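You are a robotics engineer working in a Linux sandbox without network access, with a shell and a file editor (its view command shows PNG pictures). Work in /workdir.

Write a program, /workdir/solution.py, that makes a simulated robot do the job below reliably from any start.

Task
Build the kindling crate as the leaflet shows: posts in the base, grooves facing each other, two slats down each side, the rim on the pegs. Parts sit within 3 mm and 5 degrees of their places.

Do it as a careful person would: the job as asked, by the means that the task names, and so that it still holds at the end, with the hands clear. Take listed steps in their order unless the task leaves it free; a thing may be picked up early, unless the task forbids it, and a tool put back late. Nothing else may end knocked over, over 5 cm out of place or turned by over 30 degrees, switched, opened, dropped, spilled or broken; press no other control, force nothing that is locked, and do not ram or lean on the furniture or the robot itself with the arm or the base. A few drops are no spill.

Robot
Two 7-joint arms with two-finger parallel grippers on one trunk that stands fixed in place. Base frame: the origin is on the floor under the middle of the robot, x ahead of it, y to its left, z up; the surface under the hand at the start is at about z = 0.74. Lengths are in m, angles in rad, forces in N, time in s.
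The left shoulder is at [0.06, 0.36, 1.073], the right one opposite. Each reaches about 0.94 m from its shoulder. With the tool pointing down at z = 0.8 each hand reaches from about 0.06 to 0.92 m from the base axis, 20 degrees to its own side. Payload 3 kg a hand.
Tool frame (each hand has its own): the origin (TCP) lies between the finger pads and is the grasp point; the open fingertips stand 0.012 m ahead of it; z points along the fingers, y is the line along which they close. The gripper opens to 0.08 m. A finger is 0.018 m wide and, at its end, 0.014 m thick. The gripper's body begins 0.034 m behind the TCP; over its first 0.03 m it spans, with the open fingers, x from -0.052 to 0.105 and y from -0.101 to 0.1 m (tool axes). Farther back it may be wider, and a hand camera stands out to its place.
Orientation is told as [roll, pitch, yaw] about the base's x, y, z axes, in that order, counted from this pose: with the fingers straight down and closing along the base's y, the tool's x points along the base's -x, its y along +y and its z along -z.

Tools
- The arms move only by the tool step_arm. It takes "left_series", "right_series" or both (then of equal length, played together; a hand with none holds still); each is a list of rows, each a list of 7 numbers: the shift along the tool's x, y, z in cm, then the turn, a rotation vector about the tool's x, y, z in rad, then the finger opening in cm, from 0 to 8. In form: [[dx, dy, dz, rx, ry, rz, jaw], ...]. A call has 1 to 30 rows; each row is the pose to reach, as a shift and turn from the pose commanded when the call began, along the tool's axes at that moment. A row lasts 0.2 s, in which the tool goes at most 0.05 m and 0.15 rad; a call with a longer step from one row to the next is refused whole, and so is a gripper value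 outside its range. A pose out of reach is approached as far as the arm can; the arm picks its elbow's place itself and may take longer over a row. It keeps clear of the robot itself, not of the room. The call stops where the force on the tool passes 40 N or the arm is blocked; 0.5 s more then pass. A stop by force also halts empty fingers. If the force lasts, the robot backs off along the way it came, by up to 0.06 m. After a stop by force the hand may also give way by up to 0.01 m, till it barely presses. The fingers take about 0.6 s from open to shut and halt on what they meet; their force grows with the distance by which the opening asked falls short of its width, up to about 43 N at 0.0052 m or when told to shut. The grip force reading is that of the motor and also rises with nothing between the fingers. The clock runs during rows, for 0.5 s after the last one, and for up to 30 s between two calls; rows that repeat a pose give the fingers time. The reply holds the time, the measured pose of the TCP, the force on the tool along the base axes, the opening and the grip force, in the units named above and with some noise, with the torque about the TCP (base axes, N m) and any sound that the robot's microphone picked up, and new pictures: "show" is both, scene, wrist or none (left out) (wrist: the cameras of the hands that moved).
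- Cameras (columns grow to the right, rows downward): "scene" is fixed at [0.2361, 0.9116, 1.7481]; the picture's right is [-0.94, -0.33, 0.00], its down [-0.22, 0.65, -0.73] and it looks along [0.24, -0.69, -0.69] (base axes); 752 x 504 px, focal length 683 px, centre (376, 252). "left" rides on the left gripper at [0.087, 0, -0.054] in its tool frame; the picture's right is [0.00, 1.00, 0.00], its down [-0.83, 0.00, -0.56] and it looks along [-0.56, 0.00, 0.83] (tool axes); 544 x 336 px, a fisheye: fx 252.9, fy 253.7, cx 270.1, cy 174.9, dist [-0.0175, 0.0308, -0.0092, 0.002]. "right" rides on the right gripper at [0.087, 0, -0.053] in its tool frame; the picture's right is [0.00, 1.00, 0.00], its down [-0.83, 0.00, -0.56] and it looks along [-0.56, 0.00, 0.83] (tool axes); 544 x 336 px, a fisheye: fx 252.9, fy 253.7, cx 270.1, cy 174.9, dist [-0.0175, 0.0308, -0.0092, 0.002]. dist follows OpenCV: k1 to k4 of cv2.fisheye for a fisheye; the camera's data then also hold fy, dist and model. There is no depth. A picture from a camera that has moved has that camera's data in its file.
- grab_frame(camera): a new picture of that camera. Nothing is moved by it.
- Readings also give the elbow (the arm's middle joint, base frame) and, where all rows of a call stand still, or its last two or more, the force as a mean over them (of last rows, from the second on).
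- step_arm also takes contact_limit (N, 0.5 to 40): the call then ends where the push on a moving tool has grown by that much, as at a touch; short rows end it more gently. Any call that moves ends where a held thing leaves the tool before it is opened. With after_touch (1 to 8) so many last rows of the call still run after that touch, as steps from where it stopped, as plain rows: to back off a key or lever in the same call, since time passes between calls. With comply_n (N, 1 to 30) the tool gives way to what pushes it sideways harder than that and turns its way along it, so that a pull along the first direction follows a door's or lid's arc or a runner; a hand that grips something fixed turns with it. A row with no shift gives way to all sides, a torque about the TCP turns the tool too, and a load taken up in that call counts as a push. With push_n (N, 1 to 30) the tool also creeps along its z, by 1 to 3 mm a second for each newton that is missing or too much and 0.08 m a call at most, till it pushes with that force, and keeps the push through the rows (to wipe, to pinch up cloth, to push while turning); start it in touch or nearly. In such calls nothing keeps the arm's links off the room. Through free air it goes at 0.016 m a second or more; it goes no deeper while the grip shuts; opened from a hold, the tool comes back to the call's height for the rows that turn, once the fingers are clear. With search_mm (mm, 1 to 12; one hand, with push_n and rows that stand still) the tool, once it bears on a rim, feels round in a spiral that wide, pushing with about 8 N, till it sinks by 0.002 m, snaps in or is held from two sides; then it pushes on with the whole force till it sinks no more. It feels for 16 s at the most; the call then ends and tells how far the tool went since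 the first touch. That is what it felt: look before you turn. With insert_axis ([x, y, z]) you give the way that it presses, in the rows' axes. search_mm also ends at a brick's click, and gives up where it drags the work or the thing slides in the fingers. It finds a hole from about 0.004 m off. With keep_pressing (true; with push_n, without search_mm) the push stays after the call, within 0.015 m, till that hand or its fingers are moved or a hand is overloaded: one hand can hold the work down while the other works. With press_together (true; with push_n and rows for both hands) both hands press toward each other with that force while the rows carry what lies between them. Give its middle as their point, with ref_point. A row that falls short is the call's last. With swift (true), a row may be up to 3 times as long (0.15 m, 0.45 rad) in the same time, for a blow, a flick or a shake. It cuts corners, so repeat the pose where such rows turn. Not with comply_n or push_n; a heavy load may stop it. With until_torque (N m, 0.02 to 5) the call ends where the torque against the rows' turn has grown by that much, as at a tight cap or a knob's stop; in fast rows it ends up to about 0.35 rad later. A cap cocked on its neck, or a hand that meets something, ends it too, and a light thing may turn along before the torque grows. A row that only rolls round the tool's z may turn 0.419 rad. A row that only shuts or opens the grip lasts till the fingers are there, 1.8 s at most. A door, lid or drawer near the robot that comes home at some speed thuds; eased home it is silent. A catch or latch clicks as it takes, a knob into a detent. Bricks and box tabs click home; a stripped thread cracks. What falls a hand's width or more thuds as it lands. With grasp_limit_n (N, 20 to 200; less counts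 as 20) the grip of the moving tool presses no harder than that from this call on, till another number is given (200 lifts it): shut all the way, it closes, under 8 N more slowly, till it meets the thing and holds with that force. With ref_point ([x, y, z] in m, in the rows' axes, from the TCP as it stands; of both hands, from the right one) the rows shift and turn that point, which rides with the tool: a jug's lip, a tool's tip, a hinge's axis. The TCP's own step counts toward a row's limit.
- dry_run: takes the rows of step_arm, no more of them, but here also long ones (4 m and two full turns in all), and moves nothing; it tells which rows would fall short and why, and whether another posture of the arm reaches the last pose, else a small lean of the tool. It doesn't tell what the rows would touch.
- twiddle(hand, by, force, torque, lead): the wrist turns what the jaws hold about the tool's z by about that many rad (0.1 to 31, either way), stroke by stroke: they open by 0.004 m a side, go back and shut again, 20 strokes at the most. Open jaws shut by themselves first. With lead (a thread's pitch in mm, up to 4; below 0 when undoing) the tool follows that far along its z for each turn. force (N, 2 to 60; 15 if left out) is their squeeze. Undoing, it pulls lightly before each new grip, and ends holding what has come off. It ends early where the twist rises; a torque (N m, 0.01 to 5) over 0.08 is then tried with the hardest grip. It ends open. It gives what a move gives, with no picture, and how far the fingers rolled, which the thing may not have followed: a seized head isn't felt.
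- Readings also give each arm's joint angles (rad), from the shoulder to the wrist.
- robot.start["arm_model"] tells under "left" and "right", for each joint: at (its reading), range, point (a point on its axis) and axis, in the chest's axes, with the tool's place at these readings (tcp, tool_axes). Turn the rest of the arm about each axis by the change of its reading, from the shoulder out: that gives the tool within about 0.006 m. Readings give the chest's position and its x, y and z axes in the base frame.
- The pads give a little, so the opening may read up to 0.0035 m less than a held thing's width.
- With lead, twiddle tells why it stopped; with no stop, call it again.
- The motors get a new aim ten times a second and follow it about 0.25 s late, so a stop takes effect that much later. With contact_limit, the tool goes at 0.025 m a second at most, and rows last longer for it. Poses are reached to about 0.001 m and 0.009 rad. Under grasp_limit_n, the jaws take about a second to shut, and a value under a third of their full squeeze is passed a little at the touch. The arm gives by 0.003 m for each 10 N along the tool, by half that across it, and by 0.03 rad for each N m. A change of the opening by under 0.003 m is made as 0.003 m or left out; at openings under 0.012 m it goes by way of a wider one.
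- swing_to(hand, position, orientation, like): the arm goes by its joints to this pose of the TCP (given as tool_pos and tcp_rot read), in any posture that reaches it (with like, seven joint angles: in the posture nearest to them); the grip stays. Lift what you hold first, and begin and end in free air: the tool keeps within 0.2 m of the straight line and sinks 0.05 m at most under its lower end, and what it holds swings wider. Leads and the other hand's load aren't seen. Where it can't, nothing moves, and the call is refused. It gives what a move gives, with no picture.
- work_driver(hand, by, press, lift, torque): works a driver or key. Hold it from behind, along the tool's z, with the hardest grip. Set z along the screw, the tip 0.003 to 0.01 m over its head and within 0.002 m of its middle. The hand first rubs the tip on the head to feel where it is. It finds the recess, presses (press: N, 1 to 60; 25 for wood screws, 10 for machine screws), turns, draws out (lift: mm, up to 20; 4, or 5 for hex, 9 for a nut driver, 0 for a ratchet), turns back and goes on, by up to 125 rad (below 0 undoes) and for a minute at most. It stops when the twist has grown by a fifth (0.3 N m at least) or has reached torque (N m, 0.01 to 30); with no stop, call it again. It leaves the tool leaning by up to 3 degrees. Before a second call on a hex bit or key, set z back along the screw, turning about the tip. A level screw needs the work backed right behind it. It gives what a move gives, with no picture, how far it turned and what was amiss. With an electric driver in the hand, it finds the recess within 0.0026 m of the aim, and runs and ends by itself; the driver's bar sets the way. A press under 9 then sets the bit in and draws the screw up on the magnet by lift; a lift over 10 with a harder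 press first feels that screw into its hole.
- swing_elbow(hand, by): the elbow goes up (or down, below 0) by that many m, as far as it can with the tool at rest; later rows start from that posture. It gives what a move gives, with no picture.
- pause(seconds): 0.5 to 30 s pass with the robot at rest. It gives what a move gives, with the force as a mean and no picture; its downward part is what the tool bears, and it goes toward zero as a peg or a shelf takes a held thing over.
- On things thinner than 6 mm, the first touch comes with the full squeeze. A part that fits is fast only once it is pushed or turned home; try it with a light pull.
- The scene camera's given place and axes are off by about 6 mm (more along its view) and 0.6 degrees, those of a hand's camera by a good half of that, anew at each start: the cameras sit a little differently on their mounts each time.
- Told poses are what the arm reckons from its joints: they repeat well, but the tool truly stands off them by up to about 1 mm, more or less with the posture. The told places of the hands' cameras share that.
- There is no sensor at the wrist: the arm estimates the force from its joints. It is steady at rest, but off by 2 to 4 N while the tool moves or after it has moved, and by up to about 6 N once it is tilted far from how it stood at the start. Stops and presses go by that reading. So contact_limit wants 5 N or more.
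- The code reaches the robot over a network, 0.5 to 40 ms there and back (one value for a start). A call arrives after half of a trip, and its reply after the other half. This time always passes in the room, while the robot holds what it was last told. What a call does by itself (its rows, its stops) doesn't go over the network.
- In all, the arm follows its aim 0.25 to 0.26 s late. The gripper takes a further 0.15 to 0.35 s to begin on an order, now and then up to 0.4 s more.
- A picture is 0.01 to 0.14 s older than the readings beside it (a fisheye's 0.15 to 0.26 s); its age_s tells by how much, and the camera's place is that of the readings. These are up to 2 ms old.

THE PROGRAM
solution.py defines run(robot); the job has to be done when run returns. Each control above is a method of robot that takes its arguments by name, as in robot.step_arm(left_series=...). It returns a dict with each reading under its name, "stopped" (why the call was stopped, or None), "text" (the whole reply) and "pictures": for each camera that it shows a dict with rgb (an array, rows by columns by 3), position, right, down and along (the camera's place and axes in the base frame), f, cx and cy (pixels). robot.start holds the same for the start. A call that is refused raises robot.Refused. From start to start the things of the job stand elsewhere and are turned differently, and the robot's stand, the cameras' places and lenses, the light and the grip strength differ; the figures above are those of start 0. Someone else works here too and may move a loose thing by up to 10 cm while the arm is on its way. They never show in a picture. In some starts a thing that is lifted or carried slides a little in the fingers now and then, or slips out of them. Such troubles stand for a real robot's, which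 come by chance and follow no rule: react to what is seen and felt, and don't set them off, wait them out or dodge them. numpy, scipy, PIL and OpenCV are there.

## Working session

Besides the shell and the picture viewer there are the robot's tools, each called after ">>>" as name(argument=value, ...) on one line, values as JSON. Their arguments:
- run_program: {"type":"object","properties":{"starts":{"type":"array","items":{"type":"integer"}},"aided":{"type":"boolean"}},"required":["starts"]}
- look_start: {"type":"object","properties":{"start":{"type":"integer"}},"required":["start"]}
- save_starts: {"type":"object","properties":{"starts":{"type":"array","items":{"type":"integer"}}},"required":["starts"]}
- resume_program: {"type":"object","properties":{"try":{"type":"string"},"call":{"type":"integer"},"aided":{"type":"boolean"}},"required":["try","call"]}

Start 0 reads:
t: 0.0
left_tool_pos: [0.4798, 0.0708, 1.0113]
left_tcp_rot: [-0.002, -0.002, -0.002]
left_ft_force: [0.0, 0.0, 0.0]
left_ft_torque: [0.0, 0.0, 0.0]
left_gripper_width: 0.08
left_gripper_force: 0.1
left_joint angles: [0.511, -0.042, 0.091, 2.283, 0.005, 0.899, 0.597]
left_elbow: [0.1159, 0.3199, 1.3921]
right_tool_pos: [0.5606, -0.4101, 1.0602]
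right_tcp_rot: [0.0, 0.002, 0.0]
right_ft_force: [0.0, 0.0, 0.0]
right_ft_torque: [0.0, 0.0, 0.0]
right_gripper_width: 0.08
right_gripper_force: 0.1
right_joint angles: [-0.117, -0.119, 0.017, 2.236, 0.003, 1.025, -0.101]
right_elbow: [0.104, -0.364, 1.3971]
chest position: [0.0001, 0.0001, 1.0731]
chest axes: [[1.0, -0.0002, 0.0], [0.0002, 1.0, 0.0], [0.0, 0.0, 1.0]]
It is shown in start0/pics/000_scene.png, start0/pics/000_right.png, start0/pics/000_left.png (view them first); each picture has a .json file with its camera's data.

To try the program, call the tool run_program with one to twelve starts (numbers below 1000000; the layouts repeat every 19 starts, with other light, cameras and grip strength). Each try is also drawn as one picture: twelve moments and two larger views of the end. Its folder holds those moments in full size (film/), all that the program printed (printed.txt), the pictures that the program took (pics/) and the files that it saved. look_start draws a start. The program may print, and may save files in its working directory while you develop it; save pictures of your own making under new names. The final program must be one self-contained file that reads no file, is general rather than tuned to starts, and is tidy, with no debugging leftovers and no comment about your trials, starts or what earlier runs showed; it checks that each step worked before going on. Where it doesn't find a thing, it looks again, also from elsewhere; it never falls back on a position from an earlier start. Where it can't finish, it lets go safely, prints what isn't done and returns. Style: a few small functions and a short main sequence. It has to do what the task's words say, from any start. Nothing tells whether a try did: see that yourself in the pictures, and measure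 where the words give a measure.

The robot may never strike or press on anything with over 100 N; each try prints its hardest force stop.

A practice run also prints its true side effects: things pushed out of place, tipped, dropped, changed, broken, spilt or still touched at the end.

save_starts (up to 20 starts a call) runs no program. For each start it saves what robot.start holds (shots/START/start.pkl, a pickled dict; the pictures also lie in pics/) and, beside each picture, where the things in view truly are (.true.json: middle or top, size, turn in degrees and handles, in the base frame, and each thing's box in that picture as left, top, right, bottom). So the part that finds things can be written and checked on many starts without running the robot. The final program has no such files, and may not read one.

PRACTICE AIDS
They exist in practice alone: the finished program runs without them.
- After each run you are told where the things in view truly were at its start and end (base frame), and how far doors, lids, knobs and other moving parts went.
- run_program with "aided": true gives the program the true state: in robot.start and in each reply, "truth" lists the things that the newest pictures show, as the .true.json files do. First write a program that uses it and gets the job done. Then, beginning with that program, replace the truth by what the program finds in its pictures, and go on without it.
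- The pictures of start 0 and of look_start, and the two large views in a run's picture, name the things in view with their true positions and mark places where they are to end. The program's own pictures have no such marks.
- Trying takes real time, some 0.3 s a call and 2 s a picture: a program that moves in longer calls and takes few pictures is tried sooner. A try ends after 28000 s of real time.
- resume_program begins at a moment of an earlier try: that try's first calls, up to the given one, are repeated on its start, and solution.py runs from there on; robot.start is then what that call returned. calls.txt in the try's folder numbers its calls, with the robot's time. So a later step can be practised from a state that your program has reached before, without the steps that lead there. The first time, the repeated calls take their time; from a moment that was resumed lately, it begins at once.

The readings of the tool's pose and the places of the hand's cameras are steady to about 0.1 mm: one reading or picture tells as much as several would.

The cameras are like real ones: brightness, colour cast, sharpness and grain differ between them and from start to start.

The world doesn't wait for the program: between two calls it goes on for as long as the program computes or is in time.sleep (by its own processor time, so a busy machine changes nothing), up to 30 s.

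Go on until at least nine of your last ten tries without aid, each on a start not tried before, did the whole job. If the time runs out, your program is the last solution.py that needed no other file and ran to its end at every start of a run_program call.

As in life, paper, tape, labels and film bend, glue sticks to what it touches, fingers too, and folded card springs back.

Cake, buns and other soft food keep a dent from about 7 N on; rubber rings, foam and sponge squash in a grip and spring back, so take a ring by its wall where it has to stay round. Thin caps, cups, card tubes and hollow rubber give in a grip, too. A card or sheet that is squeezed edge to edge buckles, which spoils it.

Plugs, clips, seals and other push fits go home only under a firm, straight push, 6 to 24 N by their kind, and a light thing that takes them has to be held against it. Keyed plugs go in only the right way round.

```bash
cd /workdir && ls -laR . | head -50 && cat start0/pics/*.json; nproc; free -g; python3 -c "import cv2, scipy, numpy; print(cv2.__version__, scipy.__version__, numpy.__version__)"
```

```text
.:
total 16
drwxr-xr-x  4 agent agent 4096 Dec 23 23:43 .
drwxr-xr-x 22 root  root  4096 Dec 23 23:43 ..
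drwxr-xr-x  2 agent agent 4096 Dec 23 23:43 pics
drwxr-xr-x  3 agent agent 4096 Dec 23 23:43 start0

./pics:
total 8
drwxr-xr-x 2 agent agent 4096 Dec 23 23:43 .
drwxr-xr-x 4 agent agent 4096 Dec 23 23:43 ..

./start0:
total 12
drwxr-xr-x 3 agent agent 4096 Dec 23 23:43 .
drwxr-xr-x 4 agent agent 4096 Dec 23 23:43 ..
drwxr-xr-x 2 agent agent 4096 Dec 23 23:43 pics

./start0/pics:
total 1168
drwxr-xr-x 2 agent agent   4096 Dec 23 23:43 .
drwxr-xr-x 3 agent agent   4096 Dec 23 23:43 ..
-rw-r--r-- 1 agent agent    272 Jan  1  1970 000_left.json
-rw-r--r-- 1 agent agent 283879 Jan  1  1970 000_left.png
-rw-r--r-- 1 agent agent    270 Jan  1  1970 000_right.json
-rw-r--r-- 1 agent agent 281917 Jan  1  1970 000_right.png
-rw-r--r-- 1 agent agent    198 Jan  1  1970 000_scene.json
-rw-r--r-- 1 agent agent 604173 Jan  1  1970 000_scene.png
{"position": [0.393, 0.0706, 1.0649], "right": [0.0031, 1.0, -0.0003], "down": [0.8268, -0.0023, 0.5625], "along": [0.5625, -0.0021, -0.8268], "f": 252.9, "cx": 270.1, "cy": 174.9, "fy": 253.7, "dist": [-0.0175, 0.0308, -0.0092, 0.002], "model": "fisheye", "age_s": 0.214}{"position": [0.4743, -0.41, 1.1133], "right": [0.0005, 1.0, 0.0007], "down": [0.8283, -0.0009, 0.5603], "along": [0.5603, 0.0003, -0.8283], "f": 252.9, "cx": 270.1, "cy": 174.9, "fy": 253.7, "dist": [-0.0175, 0.0308, -0.0092, 0.002], "model": "fisheye", "age_s": 0.189}{"position": [0.2361, 0.9116, 1.7481], "right": [-0.945, -0.3271, 0.0], "down": [-0.2248, 0.6494, -0.7265], "along": [0.2376, -0.6865, -0.6872], "f": 683.2, "cx": 376.0, "cy": 252.0, "age_s": 0.093}2
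               total        used        free      shared  buff/cache   available
Mem:               3           0           3           0           0           3
Swap:              0           0           0
4.12.0 1.16.1 2.3.5
```

View /workdir/start0/pics/000_scene.png

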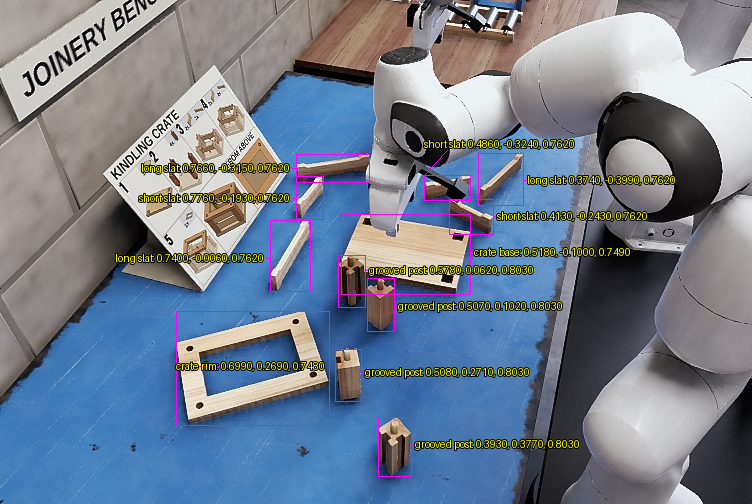

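View /workdir/start0/pics/000_right.png

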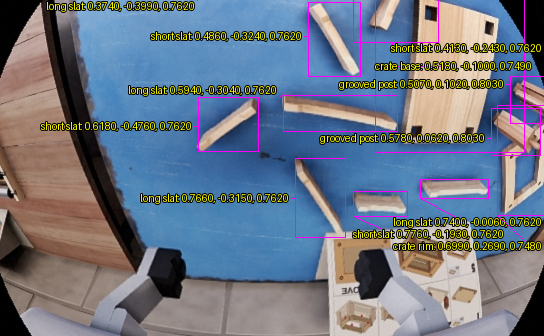

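View /workdir/start0/pics/000_left.png

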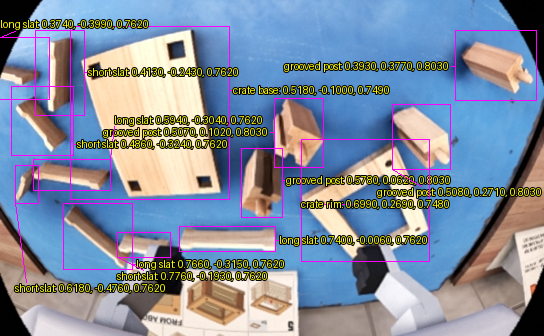

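>>> save_starts(starts=[0,1,2,3,4,5,6,7,8,9,10,11,12,13,14,15,16,17,18,19])

```text
shots/0: start.pkl, pics/000_scene.true.json, pics/000_right.true.json, pics/000_left.true.json
shots/1: start.pkl, pics/000_scene.true.json, pics/000_right.true.json, pics/000_left.true.json
shots/2: start.pkl, pics/000_scene.true.json, pics/000_right.true.json, pics/000_left.true.json
shots/3: start.pkl, pics/000_scene.true.json, pics/000_right.true.json, pics/000_left.true.json
shots/4: start.pkl, pics/000_scene.true.json, pics/000_right.true.json, pics/000_left.true.json
shots/5: start.pkl, pics/000_scene.true.json, pics/000_right.true.json, pics/000_left.true.json
shots/6: start.pkl, pics/000_scene.true.json, pics/000_right.true.json, pics/000_left.true.json
shots/7: start.pkl, pics/000_scene.true.json, pics/000_right.true.json, pics/000_left.true.json
shots/8: start.pkl, pics/000_scene.true.json, pics/000_right.true.json, pics/000_left.true.json
shots/9: start.pkl, pics/000_scene.true.json, pics/000_right.true.json, pics/000_left.true.json
shots/10: start.pkl, pics/000_scene.true.json, pics/000_right.true.json, pics/000_left.true.json
shots/11: start.pkl, pics/000_scene.true.json, pics/000_right.true.json, pics/000_left.true.json
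shots/12: start.pkl, pics/000_scene.true.json, pics/000_right.true.json, pics/000_left.true.json
shots/13: start.pkl, pics/000_scene.true.json, pics/000_right.true.json, pics/000_left.true.json
shots/14: start.pkl, pics/000_scene.true.json, pics/000_right.true.json, pics/000_left.true.json
shots/15: start.pkl, pics/000_scene.true.json, pics/000_right.true.json, pics/000_left.true.json
shots/16: start.pkl, pics/000_scene.true.json, pics/000_right.true.json, pics/000_left.true.json
shots/17: start.pkl, pics/000_scene.true.json, pics/000_right.true.json, pics/000_left.true.json
shots/18: start.pkl, pics/000_scene.true.json, pics/000_right.true.json, pics/000_left.true.json
shots/19: start.pkl, pics/000_scene.true.json, pics/000_right.true.json, pics/000_left.true.json
```

>>> look_start(start=1)

```text
t: 0.0
left_tool_pos: [0.5388, 0.1872, 1.0008]
left_tcp_rot: [0.0, 0.0, 0.0]
left_ft_force: [0.0, 0.0, 0.0]
left_ft_torque: [0.0, 0.0, 0.0]
left_gripper_width: 0.0799
left_gripper_force: 0.1
left_joint angles: [0.246, -0.028, 0.099, 2.295, 0.003, 0.874, 0.344]
left_elbow: [0.1288, 0.3339, 1.3909]
right_tool_pos: [0.5672, -0.2904, 1.0285]
right_tcp_rot: [0.0, 0.0, 0.0]
right_ft_force: [0.0, 0.0, 0.0]
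right_ft_torque: [0.0, 0.0, 0.0]
right_gripper_width: 0.0799
right_gripper_force: 0.1
right_joint angles: [0.087, -0.058, 0.049, 2.251, 0.003, 0.948, 0.134]
right_elbow: [0.124, -0.3501, 1.3929]
chest position: [0.0, -0.0, 1.0728]
chest axes: [[1.0, 0.0, 0.0], [0.0, 1.0, 0.0], [0.0, 0.0, 1.0]]
pictures: runs/002_start1/pics/000_scene.png, runs/002_start1/pics/000_right.png, runs/002_start1/pics/000_left.png
```

```bash
cd /workdir && cat shots/0/pics/000_scene.true.json; echo; ls shots/0/pics; python3 -c "
import pickle
d=pickle.load(open('shots/0/start.pkl','rb'))
for k,v in d.items():
    if k!='pictures': print(k,v)
    else:
        for c,p in v.items(): print(c,{a:(b if a!='rgb' else b.shape) for a,b in p.items()})
"; pip list 2>/dev/null; which gcc g++ cc
```

```text
{"time_s": 0.0, "things": [{"name": "crate base", "centre": [0.518, -0.1, 0.749], "size": [0.244, 0.174, 0.018], "yaw": 4.0, "tilt": 0, "foot_top_z": [0.74, 0.758], "box": [341, 214, 470, 294]}, {"name": "grooved post", "centre": [0.578, 0.062, 0.803], "size": [0.036, 0.036, 0.126], "yaw": 63.0, "tilt": 0, "foot_top_z": [0.74, 0.866], "box": [338, 255, 365, 307]}, {"name": "grooved post", "centre": [0.508, 0.271, 0.803], "size": [0.036, 0.036, 0.126], "yaw": -61.0, "tilt": 0, "foot_top_z": [0.74, 0.866], "box": [335, 349, 361, 401]}, {"name": "grooved post", "centre": [0.507, 0.102, 0.803], "size": [0.036, 0.036, 0.126], "yaw": -118.0, "tilt": 0, "foot_top_z": [0.74, 0.866], "box": [367, 278, 394, 331]}, {"name": "grooved post", "centre": [0.393, 0.377, 0.803], "size": [0.036, 0.036, 0.126], "yaw": 55.0, "tilt": 0, "foot_top_z": [0.74, 0.866], "box": [378, 417, 411, 476]}, {"name": "long slat", "centre": [0.374, -0.399, 0.762], "size": [0.176, 0.012, 0.044], "yaw": 70.0, "tilt": 0, "foot_top_z": [0.74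, 0.784], "box": [478, 153, 523, 205]}, {"name": "long slat", "centre": [0.766, -0.315, 0.762], "size": [0.176, 0.012, 0.044], "yaw": -147.0, "tilt": 0, "foot_top_z": [0.74, 0.784], "box": [296, 154, 369, 182]}, {"name": "long slat", "centre": [0.74, -0.006, 0.762], "size": [0.176, 0.012, 0.044], "yaw": 91.0, "tilt": 0, "foot_top_z": [0.74, 0.784], "box": [270, 220, 310, 291]}, {"name": "long slat", "centre": [0.594, -0.304, 0.762], "size": [0.176, 0.012, 0.044], "yaw": -98.0, "tilt": 0, "foot_top_z": [0.74, 0.784]}, {"name": "short slat", "centre": [0.413, -0.243, 0.762], "size": [0.106, 0.012, 0.044], "yaw": -21.0, "tilt": 0, "foot_top_z": [0.74, 0.784], "box": [449, 199, 493, 234]}, {"name": "short slat", "centre": [0.776, -0.193, 0.762], "size": [0.106, 0.012, 0.044], "yaw": 84.0, "tilt": 0, "foot_top_z": [0.74, 0.784], "box": [296, 176, 323, 219]}, {"name": "short slat", "centre": [0.486, -0.324, 0.762], "size": [0.106, 0.012, 0.044], "yaw": -146.0, "tilt": 0, "foot_top_z": [0.74, 0.784], "box": [424, 175, 470, 200]}, {"name": "short slat", "centre": [0.618, -0.476, 0.762], "size": [0.106, 0.012, 0.044], "yaw": -54.0, "tilt": 0, "foot_top_z": [0.74, 0.784]}, {"name": "crate rim", "centre": [0.699, 0.269, 0.748], "size": [0.244, 0.174, 0.016], "yaw": -143.0, "tilt": 0, "foot_top_z": [0.74, 0.756], "box": [176, 311, 329, 425]}]}
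000_left.json
000_left.png
000_left.true.json
000_right.json
000_right.png
000_right.true.json
000_scene.json
000_scene.png
000_scene.true.json
stopped None
text t: 0.0
left_tool_pos: [0.4798, 0.0708, 1.0113]
left_tcp_rot: [-0.002, -0.002, -0.002]
left_ft_force: [0.0, 0.0, 0.0]
left_ft_torque: [0.0, 0.0, 0.0]
left_gripper_width: 0.08
left_gripper_force: 0.1
left_joint angles: [0.511, -0.042, 0.091, 2.283, 0.005, 0.899, 0.597]
left_elbow: [0.1159, 0.3199, 1.3921]
right_tool_pos: [0.5606, -0.4101, 1.0602]
right_tcp_rot: [0.0, 0.002, 0.0]
right_ft_force: [0.0, 0.0, 0.0]
right_ft_torque: [0.0, 0.0, 0.0]
right_gripper_width: 0.08
right_gripper_force: 0.1
right_joint angles: [-0.117, -0.119, 0.017, 2.236, 0.003, 1.025, -0.101]
right_elbow: [0.104, -0.364, 1.3971]
chest position: [0.0001, 0.0001, 1.0731]
chest axes: [[1.0, -0.0002, 0.0], [0.0002, 1.0, 0.0], [0.0, 0.0, 1.0]]
t 0.0
left_tool_pos [0.4798, 0.0708, 1.0113]
left_tcp_rot [-0.002, -0.002, -0.002]
left_ft_force [0.0, 0.0, 0.0]
left_ft_torque [0.0, 0.0, 0.0]
left_gripper_width 0.08
left_gripper_force 0.1
left_joint angles [0.511, -0.042, 0.091, 2.283, 0.005, 0.899, 0.597]
left_elbow [0.1159, 0.3199, 1.3921]
right_tool_pos [0.5606, -0.4101, 1.0602]
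right_tcp_rot [0.0, 0.002, 0.0]
right_ft_force [0.0, 0.0, 0.0]
right_ft_torque [0.0, 0.0, 0.0]
right_gripper_width 0.08
right_gripper_force 0.1
right_joint angles [-0.117, -0.119, 0.017, 2.236, 0.003, 1.025, -0.101]
right_elbow [0.104, -0.364, 1.3971]
chest position [0.0001, 0.0001, 1.0731]
chest axes [[1.0, -0.0002, 0.0], [0.0002, 1.0, 0.0], [0.0, 0.0, 1.0]]
scene {'position': array([0.2361, 0.9116, 1.7481]), 'right': array([-0.945 , -0.3271,  0.    ]), 'down': array([-0.2248,  0.6494, -0.7265]), 'along': array([ 0.2376, -0.6865, -0.6872]), 'f': 683.2, 'cx': 376.0, 'cy': 252.0, 'age_s': 0.093, 'rgb': (504, 752, 3)}
right {'position': array([ 0.4743, -0.41  ,  1.1133]), 'right': array([5.e-04, 1.e+00, 7.e-04]), 'down': array([ 0.8283, -0.0009,  0.5603]), 'along': array([ 5.603e-01,  3.000e-04, -8.283e-01]), 'f': 252.9, 'cx': 270.1, 'cy': 174.9, 'fy': 253.7, 'dist': array([-0.0175,  0.0308, -0.0092,  0.002 ]), 'model': 'fisheye', 'age_s': 0.189, 'rgb': (336, 544, 3)}
left {'position': array([0.393 , 0.0706, 1.0649]), 'right': array([ 3.1e-03,  1.0e+00, -3.0e-04]), 'down': array([ 0.8268, -0.0023,  0.5625]), 'along': array([ 0.5625, -0.0021, -0.8268]), 'f': 252.9, 'cx': 270.1, 'cy': 174.9, 'fy': 253.7, 'dist': array([-0.0175,  0.0308, -0.0092,  0.002 ]), 'model': 'fisheye', 'age_s': 0.214, 'rgb': (336, 544, 3)}
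arm_model {'left': {'at': [0.51208, -0.04241, 0.09041, 2.28341, 0.00489, 0.89867, 0.59708], 'range': [[-2.86234, 2.86234], [-1.72788, 1.72788], [-2.86234, 2.86234], [0.10472, 3.03687], [-2.86234, 2.86234], [-0.57596, 3.12414], [-3.64774, 2.07694]], 'point': [[0.06, 0.36, 0.0], [0.06, 0.36, 0.0], [0.0483, 0.3666, 0.3157], [0.1162, 0.3198, 0.3192], [0.4068, 0.1209, 0.1452], [0.4068, 0.1209, 0.1452], [0.4796, 0.0711, 0.0384]], 'axis': [[0.0, 0.0, -1.0], [0.49, 0.8717, 0.0], [0.0369, -0.0207, -0.9991], [0.5666, 0.824, 0.0038], [-0.6469, 0.442, 0.6214], [0.5641, 0.8257, 0.0], [-0.0014, 0.0009, 1.0]], 'slides': [False, False, False, False, False, False, False], 'tcp': [0.4797, 0.071, -0.0616], 'tool_axes': [[-1.0, 0.0023, -0.0014], [0.0023, 1.0, -0.0009], [0.0014, -0.0009, -1.0]]}, 'right': {'at': [-0.11764, -0.11851, 0.0178, 2.23629, 0.00262, 1.02468, -0.10158], 'range': [[-2.86234, 2.86234], [-1.72788, 1.72788], [-2.86234, 2.86234], [0.10472, 3.03687], [-2.86234, 2.86234], [-0.57596, 3.12414], [-3.64774, 2.07694]], 'point': [[0.06, -0.36, 0.0], [0.06, -0.36, 0.0], [0.0229, -0.3556, 0.3138], [0.1044, -0.3638, 0.3235], [0.4734, -0.4011, 0.1942], [0.4734, -0.4011, 0.1942], [0.5609, -0.41, 0.0871]], 'axis': [[0.0, 0.0, 1.0], [0.1174, 0.9931, 0.0], [-0.1173, 0.0139, 0.993], [0.0999, 0.995, -0.0021], [0.8496, -0.0864, -0.5202], [0.1013, 0.9949, 0.0002], [-0.001, 0.0003, -1.0]], 'slides': [False, False, False, False, False, False, False], 'tcp': [0.5608, -0.4099, -0.0129], 'tool_axes': [[-1.0, -0.0001, 0.001], [-0.0001, 1.0, 0.0003], [-0.001, 0.0003, -1.0]]}}which: no gcc in (/usr/local/sbin:/usr/local/bin:/usr/sbin:/usr/bin:/sbin:/bin)
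which: no g++ in (/usr/local/sbin:/usr/local/bin:/usr/sbin:/usr/bin:/sbin:/bin)
which: no cc in (/usr/local/sbin:/usr/local/bin:/usr/sbin:/usr/bin:/sbin:/bin)
```

View /workdir/runs/002_start1/pics/000_scene.png

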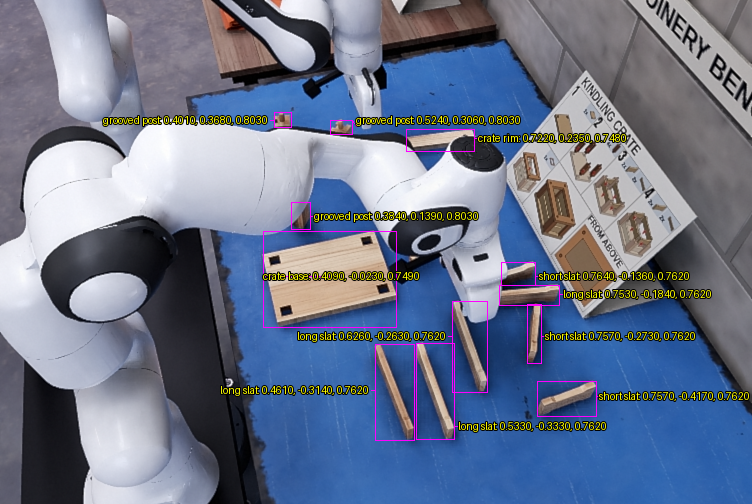

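View /workdir/view/lay.png

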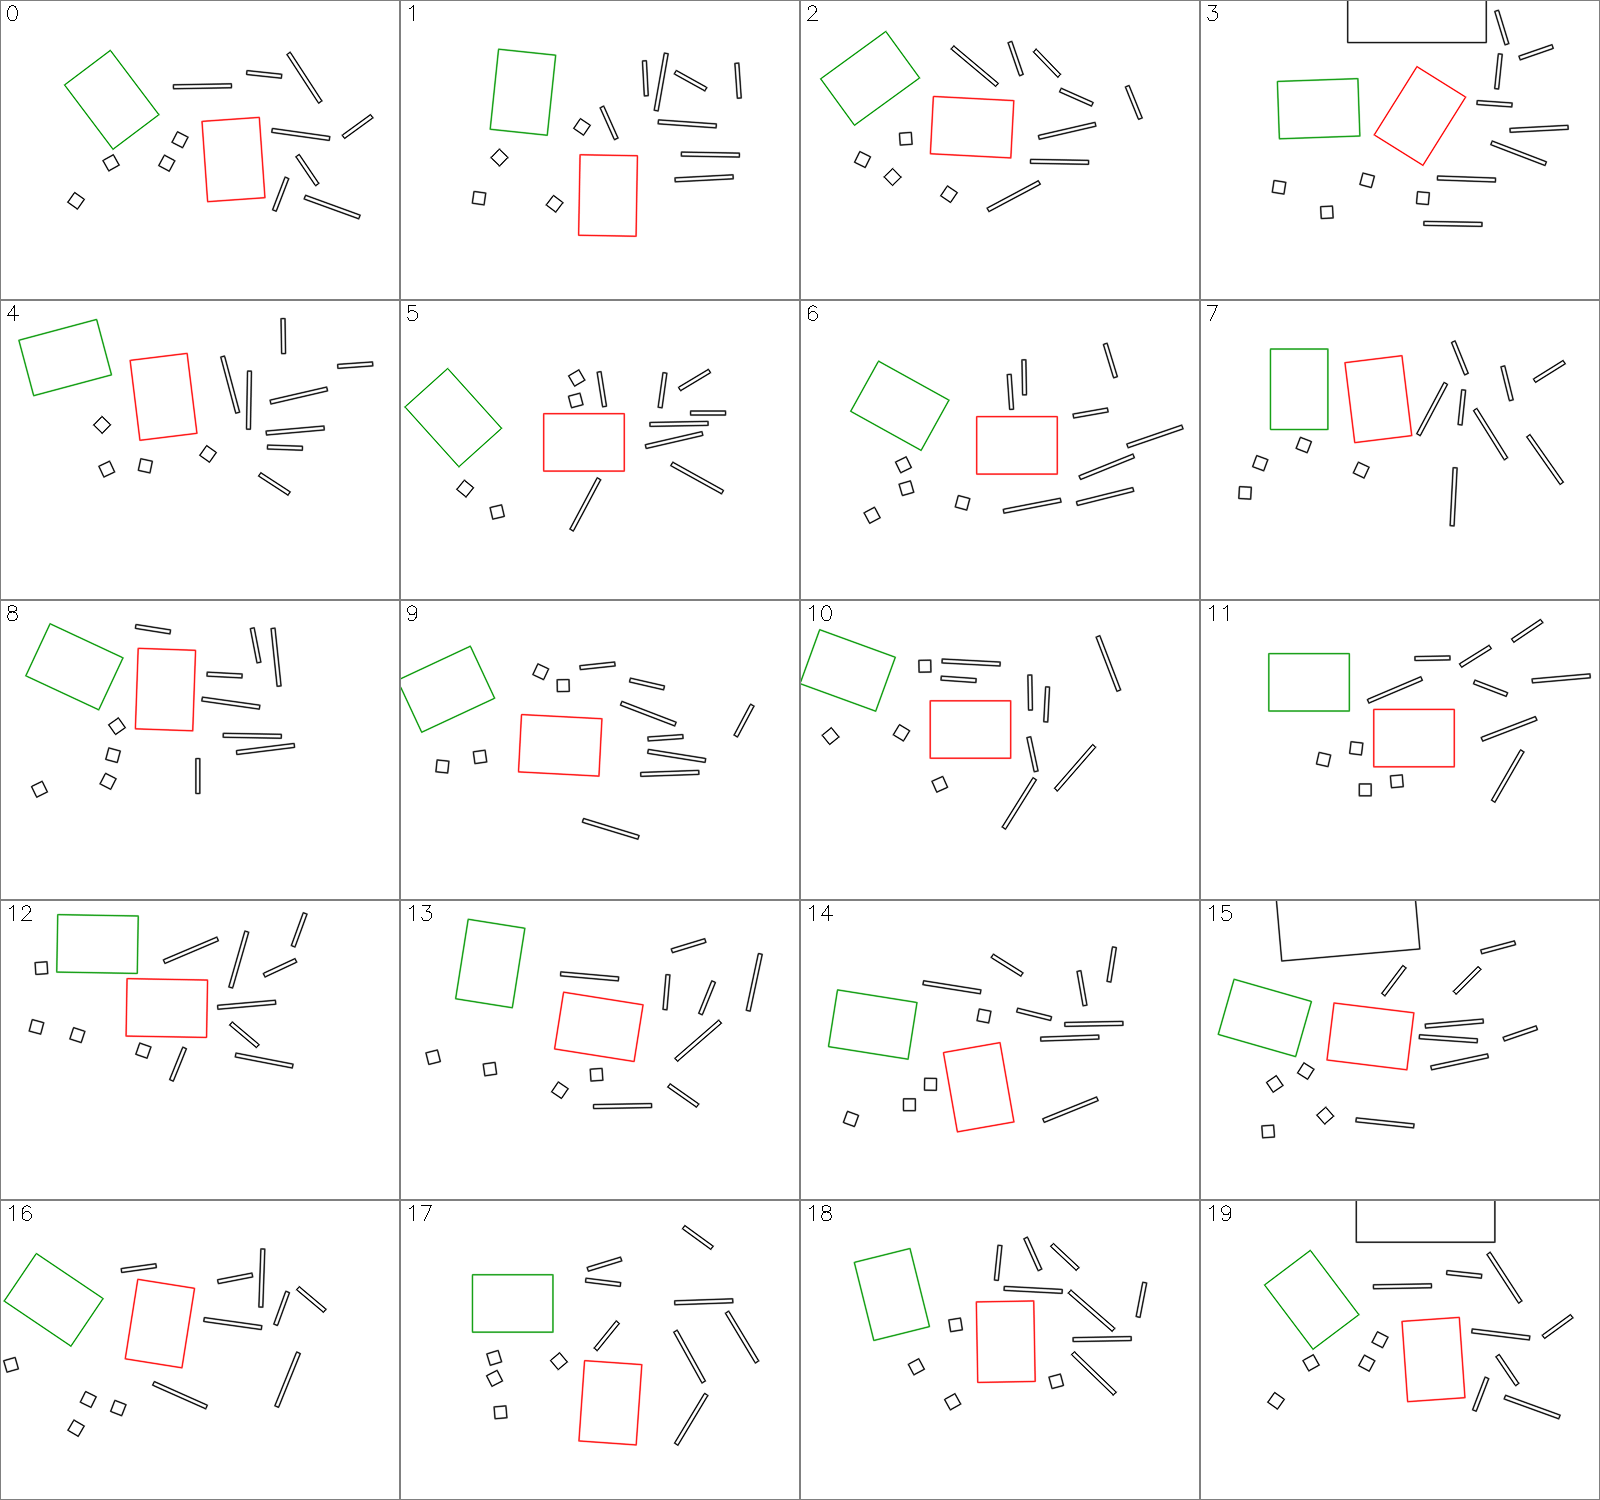

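```bash
cd /workdir && python3 -c "
import pickle,cv2,numpy as np
for cam,sz in [('left',(408,252)),('scene',(400,268))]:
    ims=[cv2.resize(pickle.load(open(f'shots/{s}/start.pkl','rb'))['pictures'][cam]['rgb'][:,:,::-1],sz,interpolation=cv2.INTER_AREA) for s in range(20)]
    cv2.imwrite(f'view/m_{cam}.png',np.vstack([np.hstack(ims[i*4:i*4+4]) for i in range(5)]))
"
```

```text
(no output)
```

View /workdir/view/m_left.png

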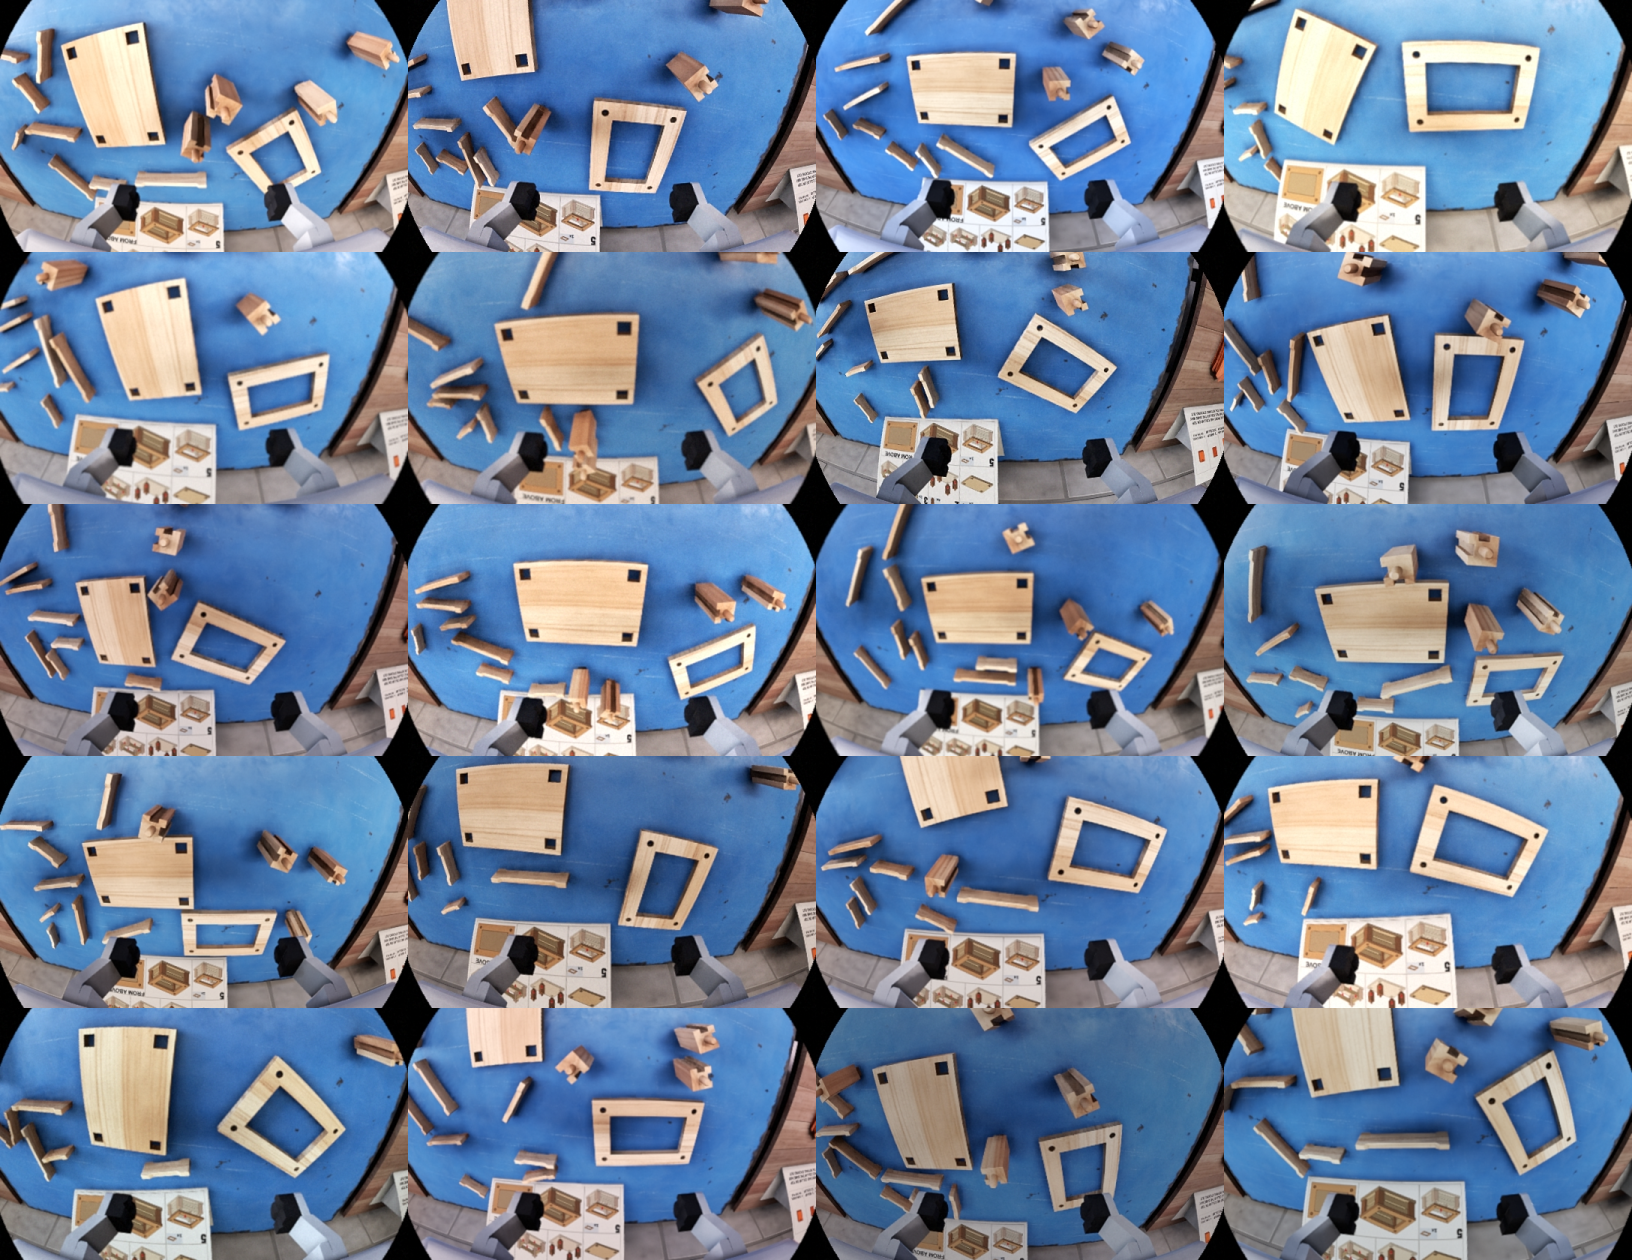

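View /workdir/view/m_scene.png

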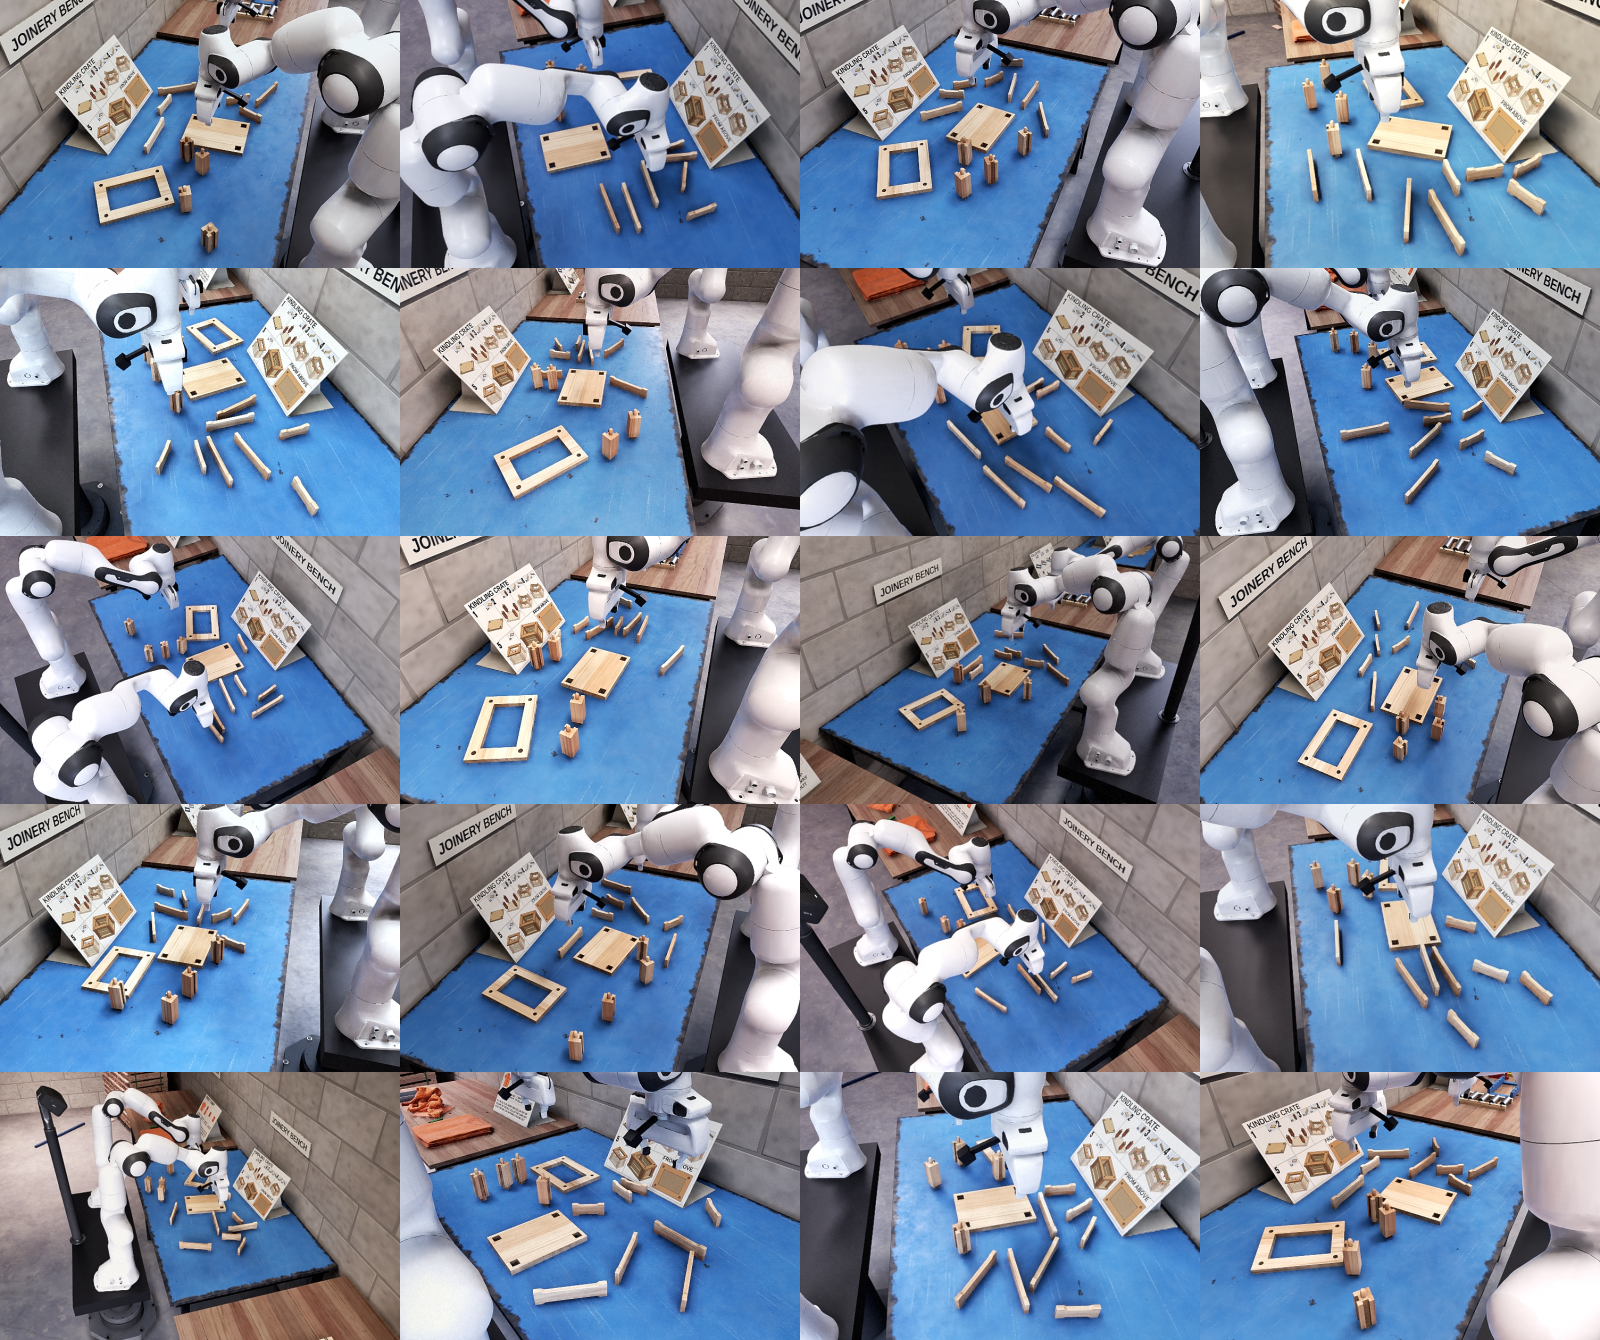

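```bash
cd /workdir && cat > dev/explib.py <<'E'
import numpy as np, pickle, time
from scipy.spatial.transform import Rotation as Rot
R0=np.diag([-1.,1,-1])
def ori(yaw=0,pitch=0,roll=0): return Rot.from_euler('xyz',[roll,pitch,yaw]).as_matrix()@R0
CAMP=np.array([0.087,0,-0.054]); CAMA=np.array([-0.56,0,0.8285])
class Arm:
    def __init__(s,robot,h):
        s.r=robot;s.h=h;s.jaw=8.;s.read(robot.start);s.p,s.R=s.mp,s.mR
    def read(s,o):
        s.o=o;s.mp=np.array(o[s.h+'_tool_pos']);s.mR=Rot.from_euler('xyz',o[s.h+'_tcp_rot']).as_matrix()@R0
    def go(s,p=None,R=None,jaw=None,step=.04,turn=.13,hold=0,**kw):
        p=s.p if p is None else np.array(p,float);R=s.R if R is None else R
        if jaw is not None:s.jaw=jaw
        d=s.R.T@(p-s.p);w=Rot.from_matrix(s.R.T@R).as_rotvec()
        n=int(max(1,np.ceil(np.linalg.norm(d)/step),np.ceil(np.linalg.norm(w)/turn)))
        rows=[[*map(float,d*100*min(k,n)/n),*map(float,w*min(k,n)/n),s.jaw] for k in range(1,n+1+hold)]
        o=s.r.step_arm(**{s.h+'_series':rows},**kw);s.read(o)
        if o['stopped']: print('STOP',o['stopped']);s.p,s.R=s.mp,s.mR
        else: s.p,s.R=p,R
        return o
    def view(s,target,dist,yaw=0,pitch=0,roll=0):
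        R=ori(yaw,pitch,roll)
        s.go(np.array(target)-R@(CAMP+CAMA*dist),R,hold=2)
        print('err',np.round((s.mp-s.p)*1000,1),np.round(Rot.from_matrix(s.mR@s.R.T).as_rotvec(),4))
        return s.shot()
    def shot(s):
        o=s.r.grab_frame(camera=s.h);p=dict(o['pictures'][s.h]);p['tp']=s.mp;p['tR']=s.mR;p['truth']=o.get('truth');p['hand']=s.h
        p['keys']=list(o.keys());p['text']=o['text']
        SHOTS.append(p);return p
SHOTS=[]
def dump(): pickle.dump(SHOTS,open('shots.pkl','wb'))
E
cat > dev/e1.py <<'E'
def run(robot):
    print(robot.start['truth'])
    L=Arm(robot,'left');Rr=Arm(robot,'right')
    L.view([0.95,-0.07,0.87],0.3,0,-0.4)
    print(L.o['text']); print(SHOTS[-1]['text'],SHOTS[-1]['keys'])
    L.view([0.95,0.03,0.87],0.2,0,-0.3)
    L.view([0.95,-0.17,0.87],0.2,0,-0.3)
    L.view([0.518,-0.1,0.758],0.25,-0.5,0.3)
    L.view([0.699,0.269,0.756],0.25,0,0.3)
    L.view([0.393,0.377,0.83],0.2,0,0.5)
    L.view([0.393,0.377,0.80],0.2,0,0)
    L.view([0.393,0.377,0.80],0.22,-1.2,-0.3)
    L.view([0.393,0.377,0.80],0.22,1.2,-0.3)
    Rr.view([0.618,-0.476,0.762],0.16,0.63,-0.3)
    Rr.view([0.618,-0.476,0.762],0.16,0.63,0.4)
    Rr.view([0.374,-0.399,0.762],0.18,-0.35,-0.3)
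    dump()
E
cat dev/explib.py dev/e1.py > solution.py; grep -o '"name": "leaflet[^}]*' shots/*/pics/*.true.json
```

```text
shots/15/pics/000_left.true.json:"name": "leaflet", "centre": [0.931, 0.159, 0.873], "size": [0.42, 0.193, 0.265], "yaw": -85.0, "tilt": 0, "foot_top_z": [0.74, 1.005], "box": [85, 203, 323, 367]
shots/15/pics/000_right.true.json:"name": "leaflet", "centre": [0.931, 0.159, 0.873], "size": [0.42, 0.193, 0.265], "yaw": -85.0, "tilt": 0, "foot_top_z": [0.74, 1.005], "box": [315, 217, 499, 347]
shots/15/pics/000_scene.true.json:"name": "leaflet", "centre": [0.931, 0.159, 0.873], "size": [0.42, 0.193, 0.265], "yaw": -85.0, "tilt": 0, "foot_top_z": [0.74, 1.005], "box": [455, 10, 668, 253]
shots/19/pics/000_left.true.json:"name": "leaflet", "centre": [0.97, -0.076, 0.873], "size": [0.42, 0.193, 0.265], "yaw": -90.0, "tilt": 0, "foot_top_z": [0.74, 1.005], "box": [94, 222, 336, 367]
shots/19/pics/000_right.true.json:"name": "leaflet", "centre": [0.97, -0.076, 0.873], "size": [0.42, 0.193, 0.265], "yaw": -90.0, "tilt": 0, "foot_top_z": [0.74, 1.005], "box": [314, 239, 496, 354]
shots/19/pics/000_scene.true.json:"name": "leaflet", "centre": [0.97, -0.076, 0.873], "size": [0.42, 0.193, 0.265], "yaw": -90.0, "tilt": 0, "foot_top_z": [0.74, 1.005], "box": [78, 32, 309, 250]
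shots/3/pics/000_left.true.json:"name": "leaflet", "centre": [0.969, -0.05, 0.873], "size": [0.42, 0.193, 0.265], "yaw": -90.0, "tilt": 0, "foot_top_z": [0.74, 1.005], "box": [47, 209, 269, 356]
shots/3/pics/000_right.true.json:"name": "leaflet", "centre": [0.969, -0.05, 0.873], "size": [0.42, 0.193, 0.265], "yaw": -90.0, "tilt": 0, "foot_top_z": [0.74, 1.005], "box": [280, 245, 451, 357]
shots/3/pics/000_scene.true.json:"name": "leaflet", "centre": [0.969, -0.05, 0.873], "size": [0.42, 0.193, 0.265], "yaw": -90.0, "tilt": 0, "foot_top_z": [0.74, 1.005], "box": [465, 50, 699, 309]
```

>>> run_program(starts=[0], aided=true)

```text
start 0: the program ran to its end; ended at 31 s after 24 calls; force stops 0; side effects: none; picture: runs/003_start0/film.png
truly, at the start (base frame, m): crate base middle [0.518, -0.1, 0.749], turned 4.0 degrees; grooved post middle [0.578, 0.062, 0.803], turned 63.0 degrees; grooved post middle [0.508, 0.271, 0.803], turned -61.0 degrees; grooved post middle [0.507, 0.102, 0.803], turned -118.0 degrees; grooved post middle [0.393, 0.377, 0.803], turned 55.0 degrees; long slat middle [0.374, -0.399, 0.762], turned 70.0 degrees; long slat middle [0.766, -0.315, 0.762], turned -147.0 degrees; long slat middle [0.74, -0.006, 0.762], turned 91.0 degrees; long slat middle [0.594, -0.304, 0.762], turned -98.0 degrees; short slat middle [0.413, -0.243, 0.762], turned -21.0 degrees; short slat middle [0.776, -0.193, 0.762], turned 84.0 degrees; short slat middle [0.486, -0.324, 0.762], turned -146.0 degrees; short slat middle [0.618, -0.476, 0.762], turned -54.0 degrees; crate rim middle [0.699, 0.269, 0.748], turned -143.0 degrees
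truly, at the end (base frame, m): crate base middle [0.518, -0.1, 0.749], turned 4.0 degrees; grooved post middle [0.578, 0.062, 0.803], turned 63.0 degrees; grooved post middle [0.508, 0.271, 0.803], turned -61.0 degrees; grooved post middle [0.507, 0.102, 0.803], turned -118.0 degrees; grooved post middle [0.393, 0.377, 0.803], turned 55.0 degrees; long slat middle [0.374, -0.399, 0.762], turned 70.0 degrees; long slat middle [0.766, -0.315, 0.762], turned -147.0 degrees; long slat middle [0.74, -0.006, 0.762], turned 91.0 degrees; long slat middle [0.594, -0.304, 0.762], turned -98.0 degrees; short slat middle [0.413, -0.243, 0.762], turned -21.0 degrees; short slat middle [0.776, -0.193, 0.762], turned 84.0 degrees; short slat middle [0.486, -0.324, 0.762], turned -146.0 degrees; short slat middle [0.618, -0.476, 0.762], turned -54.0 degrees; crate rim middle [0.699, 0.269, 0.748], turned -143.0 degrees
}, {'name': 'long slat', 'centre': [0.74, -0.006, 0.762], 'size': [0.176, 0.012, 0.044], 'yaw': 91.0, 'tilt': 0, 'foot_top_z': [0.74, 0.784]}, {'name': 'long slat', 'centre': [0.594, -0.304, 0.762], 'size': [0.176, 0.012, 0.044], 'yaw': -98.0, 'tilt': 0, 'foot_top_z': [0.74, 0.784]}, {'name': 'short slat', 'centre': [0.413, -0.243, 0.762], 'size': [0.106, 0.012, 0.044], 'yaw': -21.0, 'tilt': 0, 'foot_top_z': [0.74, 0.784]}, {'name': 'short slat', 'centre': [0.776, -0.193, 0.762], 'size': [0.106, 0.012, 0.044], 'yaw': 84.0, 'tilt': 0, 'foot_top_z': [0.74, 0.784]}, {'name': 'short slat', 'centre': [0.486, -0.324, 0.762], 'size': [0.106, 0.012, 0.044], 'yaw': -146.0, 'tilt': 0, 'foot_top_z': [0.74, 0.784]}, {'name': 'short slat', 'centre': [0.618, -0.476, 0.762], 'size': [0.106, 0.012, 0.044], 'yaw': -54.0, 'tilt': 0, 'foot_top_z': [0.74, 0.784]}, {'name': 'crate rim',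 'centre': [0.699, 0.269, 0.748], 'size': [0.244, 0.174, 0.016], 'yaw': -143.0, 'tilt': 0, 'foot_top_z': [0.74, 0.756]}]
err [-0.3 -0.1 -0.2] [-0.    -0.    -0.003]
t: 2.8
left_tool_pos: [0.7993, -0.0701, 1.0174]
left_tcp_rot: [0.0, -0.4, -0.003]
left_ft_force: [-0.4, -1.1, -2.8]
left_mean force: [0.07, -1.67, -1.48]
left_ft_torque: [-0.05, -0.09, -0.02]
left_gripper_width: 0.08
left_gripper_force: 0.0
left_joint angles: [0.562, 1.004, 0.005, 0.761, -0.246, 1.049, 0.649]
left_elbow: [0.3231, 0.194, 1.1729]
right_tool_pos: [0.5606, -0.4103, 1.0603]
right_tcp_rot: [0.0, 0.002, 0.0]
right_ft_force: [0.0, -0.6, -0.6]
right_mean force: [0.35, -0.53, -0.51]
right_ft_torque: [0.01, 0.0, 0.04]
right_gripper_width: 0.08
right_gripper_force: 0.2
right_joint angles: [-0.119, -0.119, 0.017, 2.236, 0.003, 1.025, -0.101]
right_elbow: [0.104, -0.364, 1.3971]
left joints allow a turn about the tool's z of: [4.363, -1.571]
chest position: [0.0001, 0.0001, 1.0731]
chest axes: [[1.0, 0.0, 0.0], [0.0, 1.0, 0.0], [0.0, 0.0, 1.0]]
taken ['stopped', 'text', 'taken', 'truth', 'pictures']
err [-71.4 -73.9  35.8] [-0.0017 -0.073   0.0043]
err [-72.  125.   35.8] [-0.0017 -0.073   0.0043]
err [-67.6 125.1   7.9] [-0.0048 -0.0758 -0.0007]
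err [-67.5 125.3  20.9] [-0.0021 -0.073  -0.0045]
err [-68.7 124.9   1.1] [ 0.0027 -0.076  -0.0013]
err [-66.3 124.7  -3.4] [ 0.0019 -0.075  -0.0019]
err [-66.5 125.   -3.5] [-0.0002 -0.0733  0.0002]
err [-65.3 218.2  -2.7] [ 0.0618 -0.0549 -1.6277]
err [ 0.3 -0.1 -0.4] [-0.0015 -0.0011  0.0014]
err [-0.1 -0.1  0.3] [ 0.0012 -0.0016 -0.002 ]
err [ 0.2  0.7 -0.5] [ 0.003  -0.     -0.0001]
```

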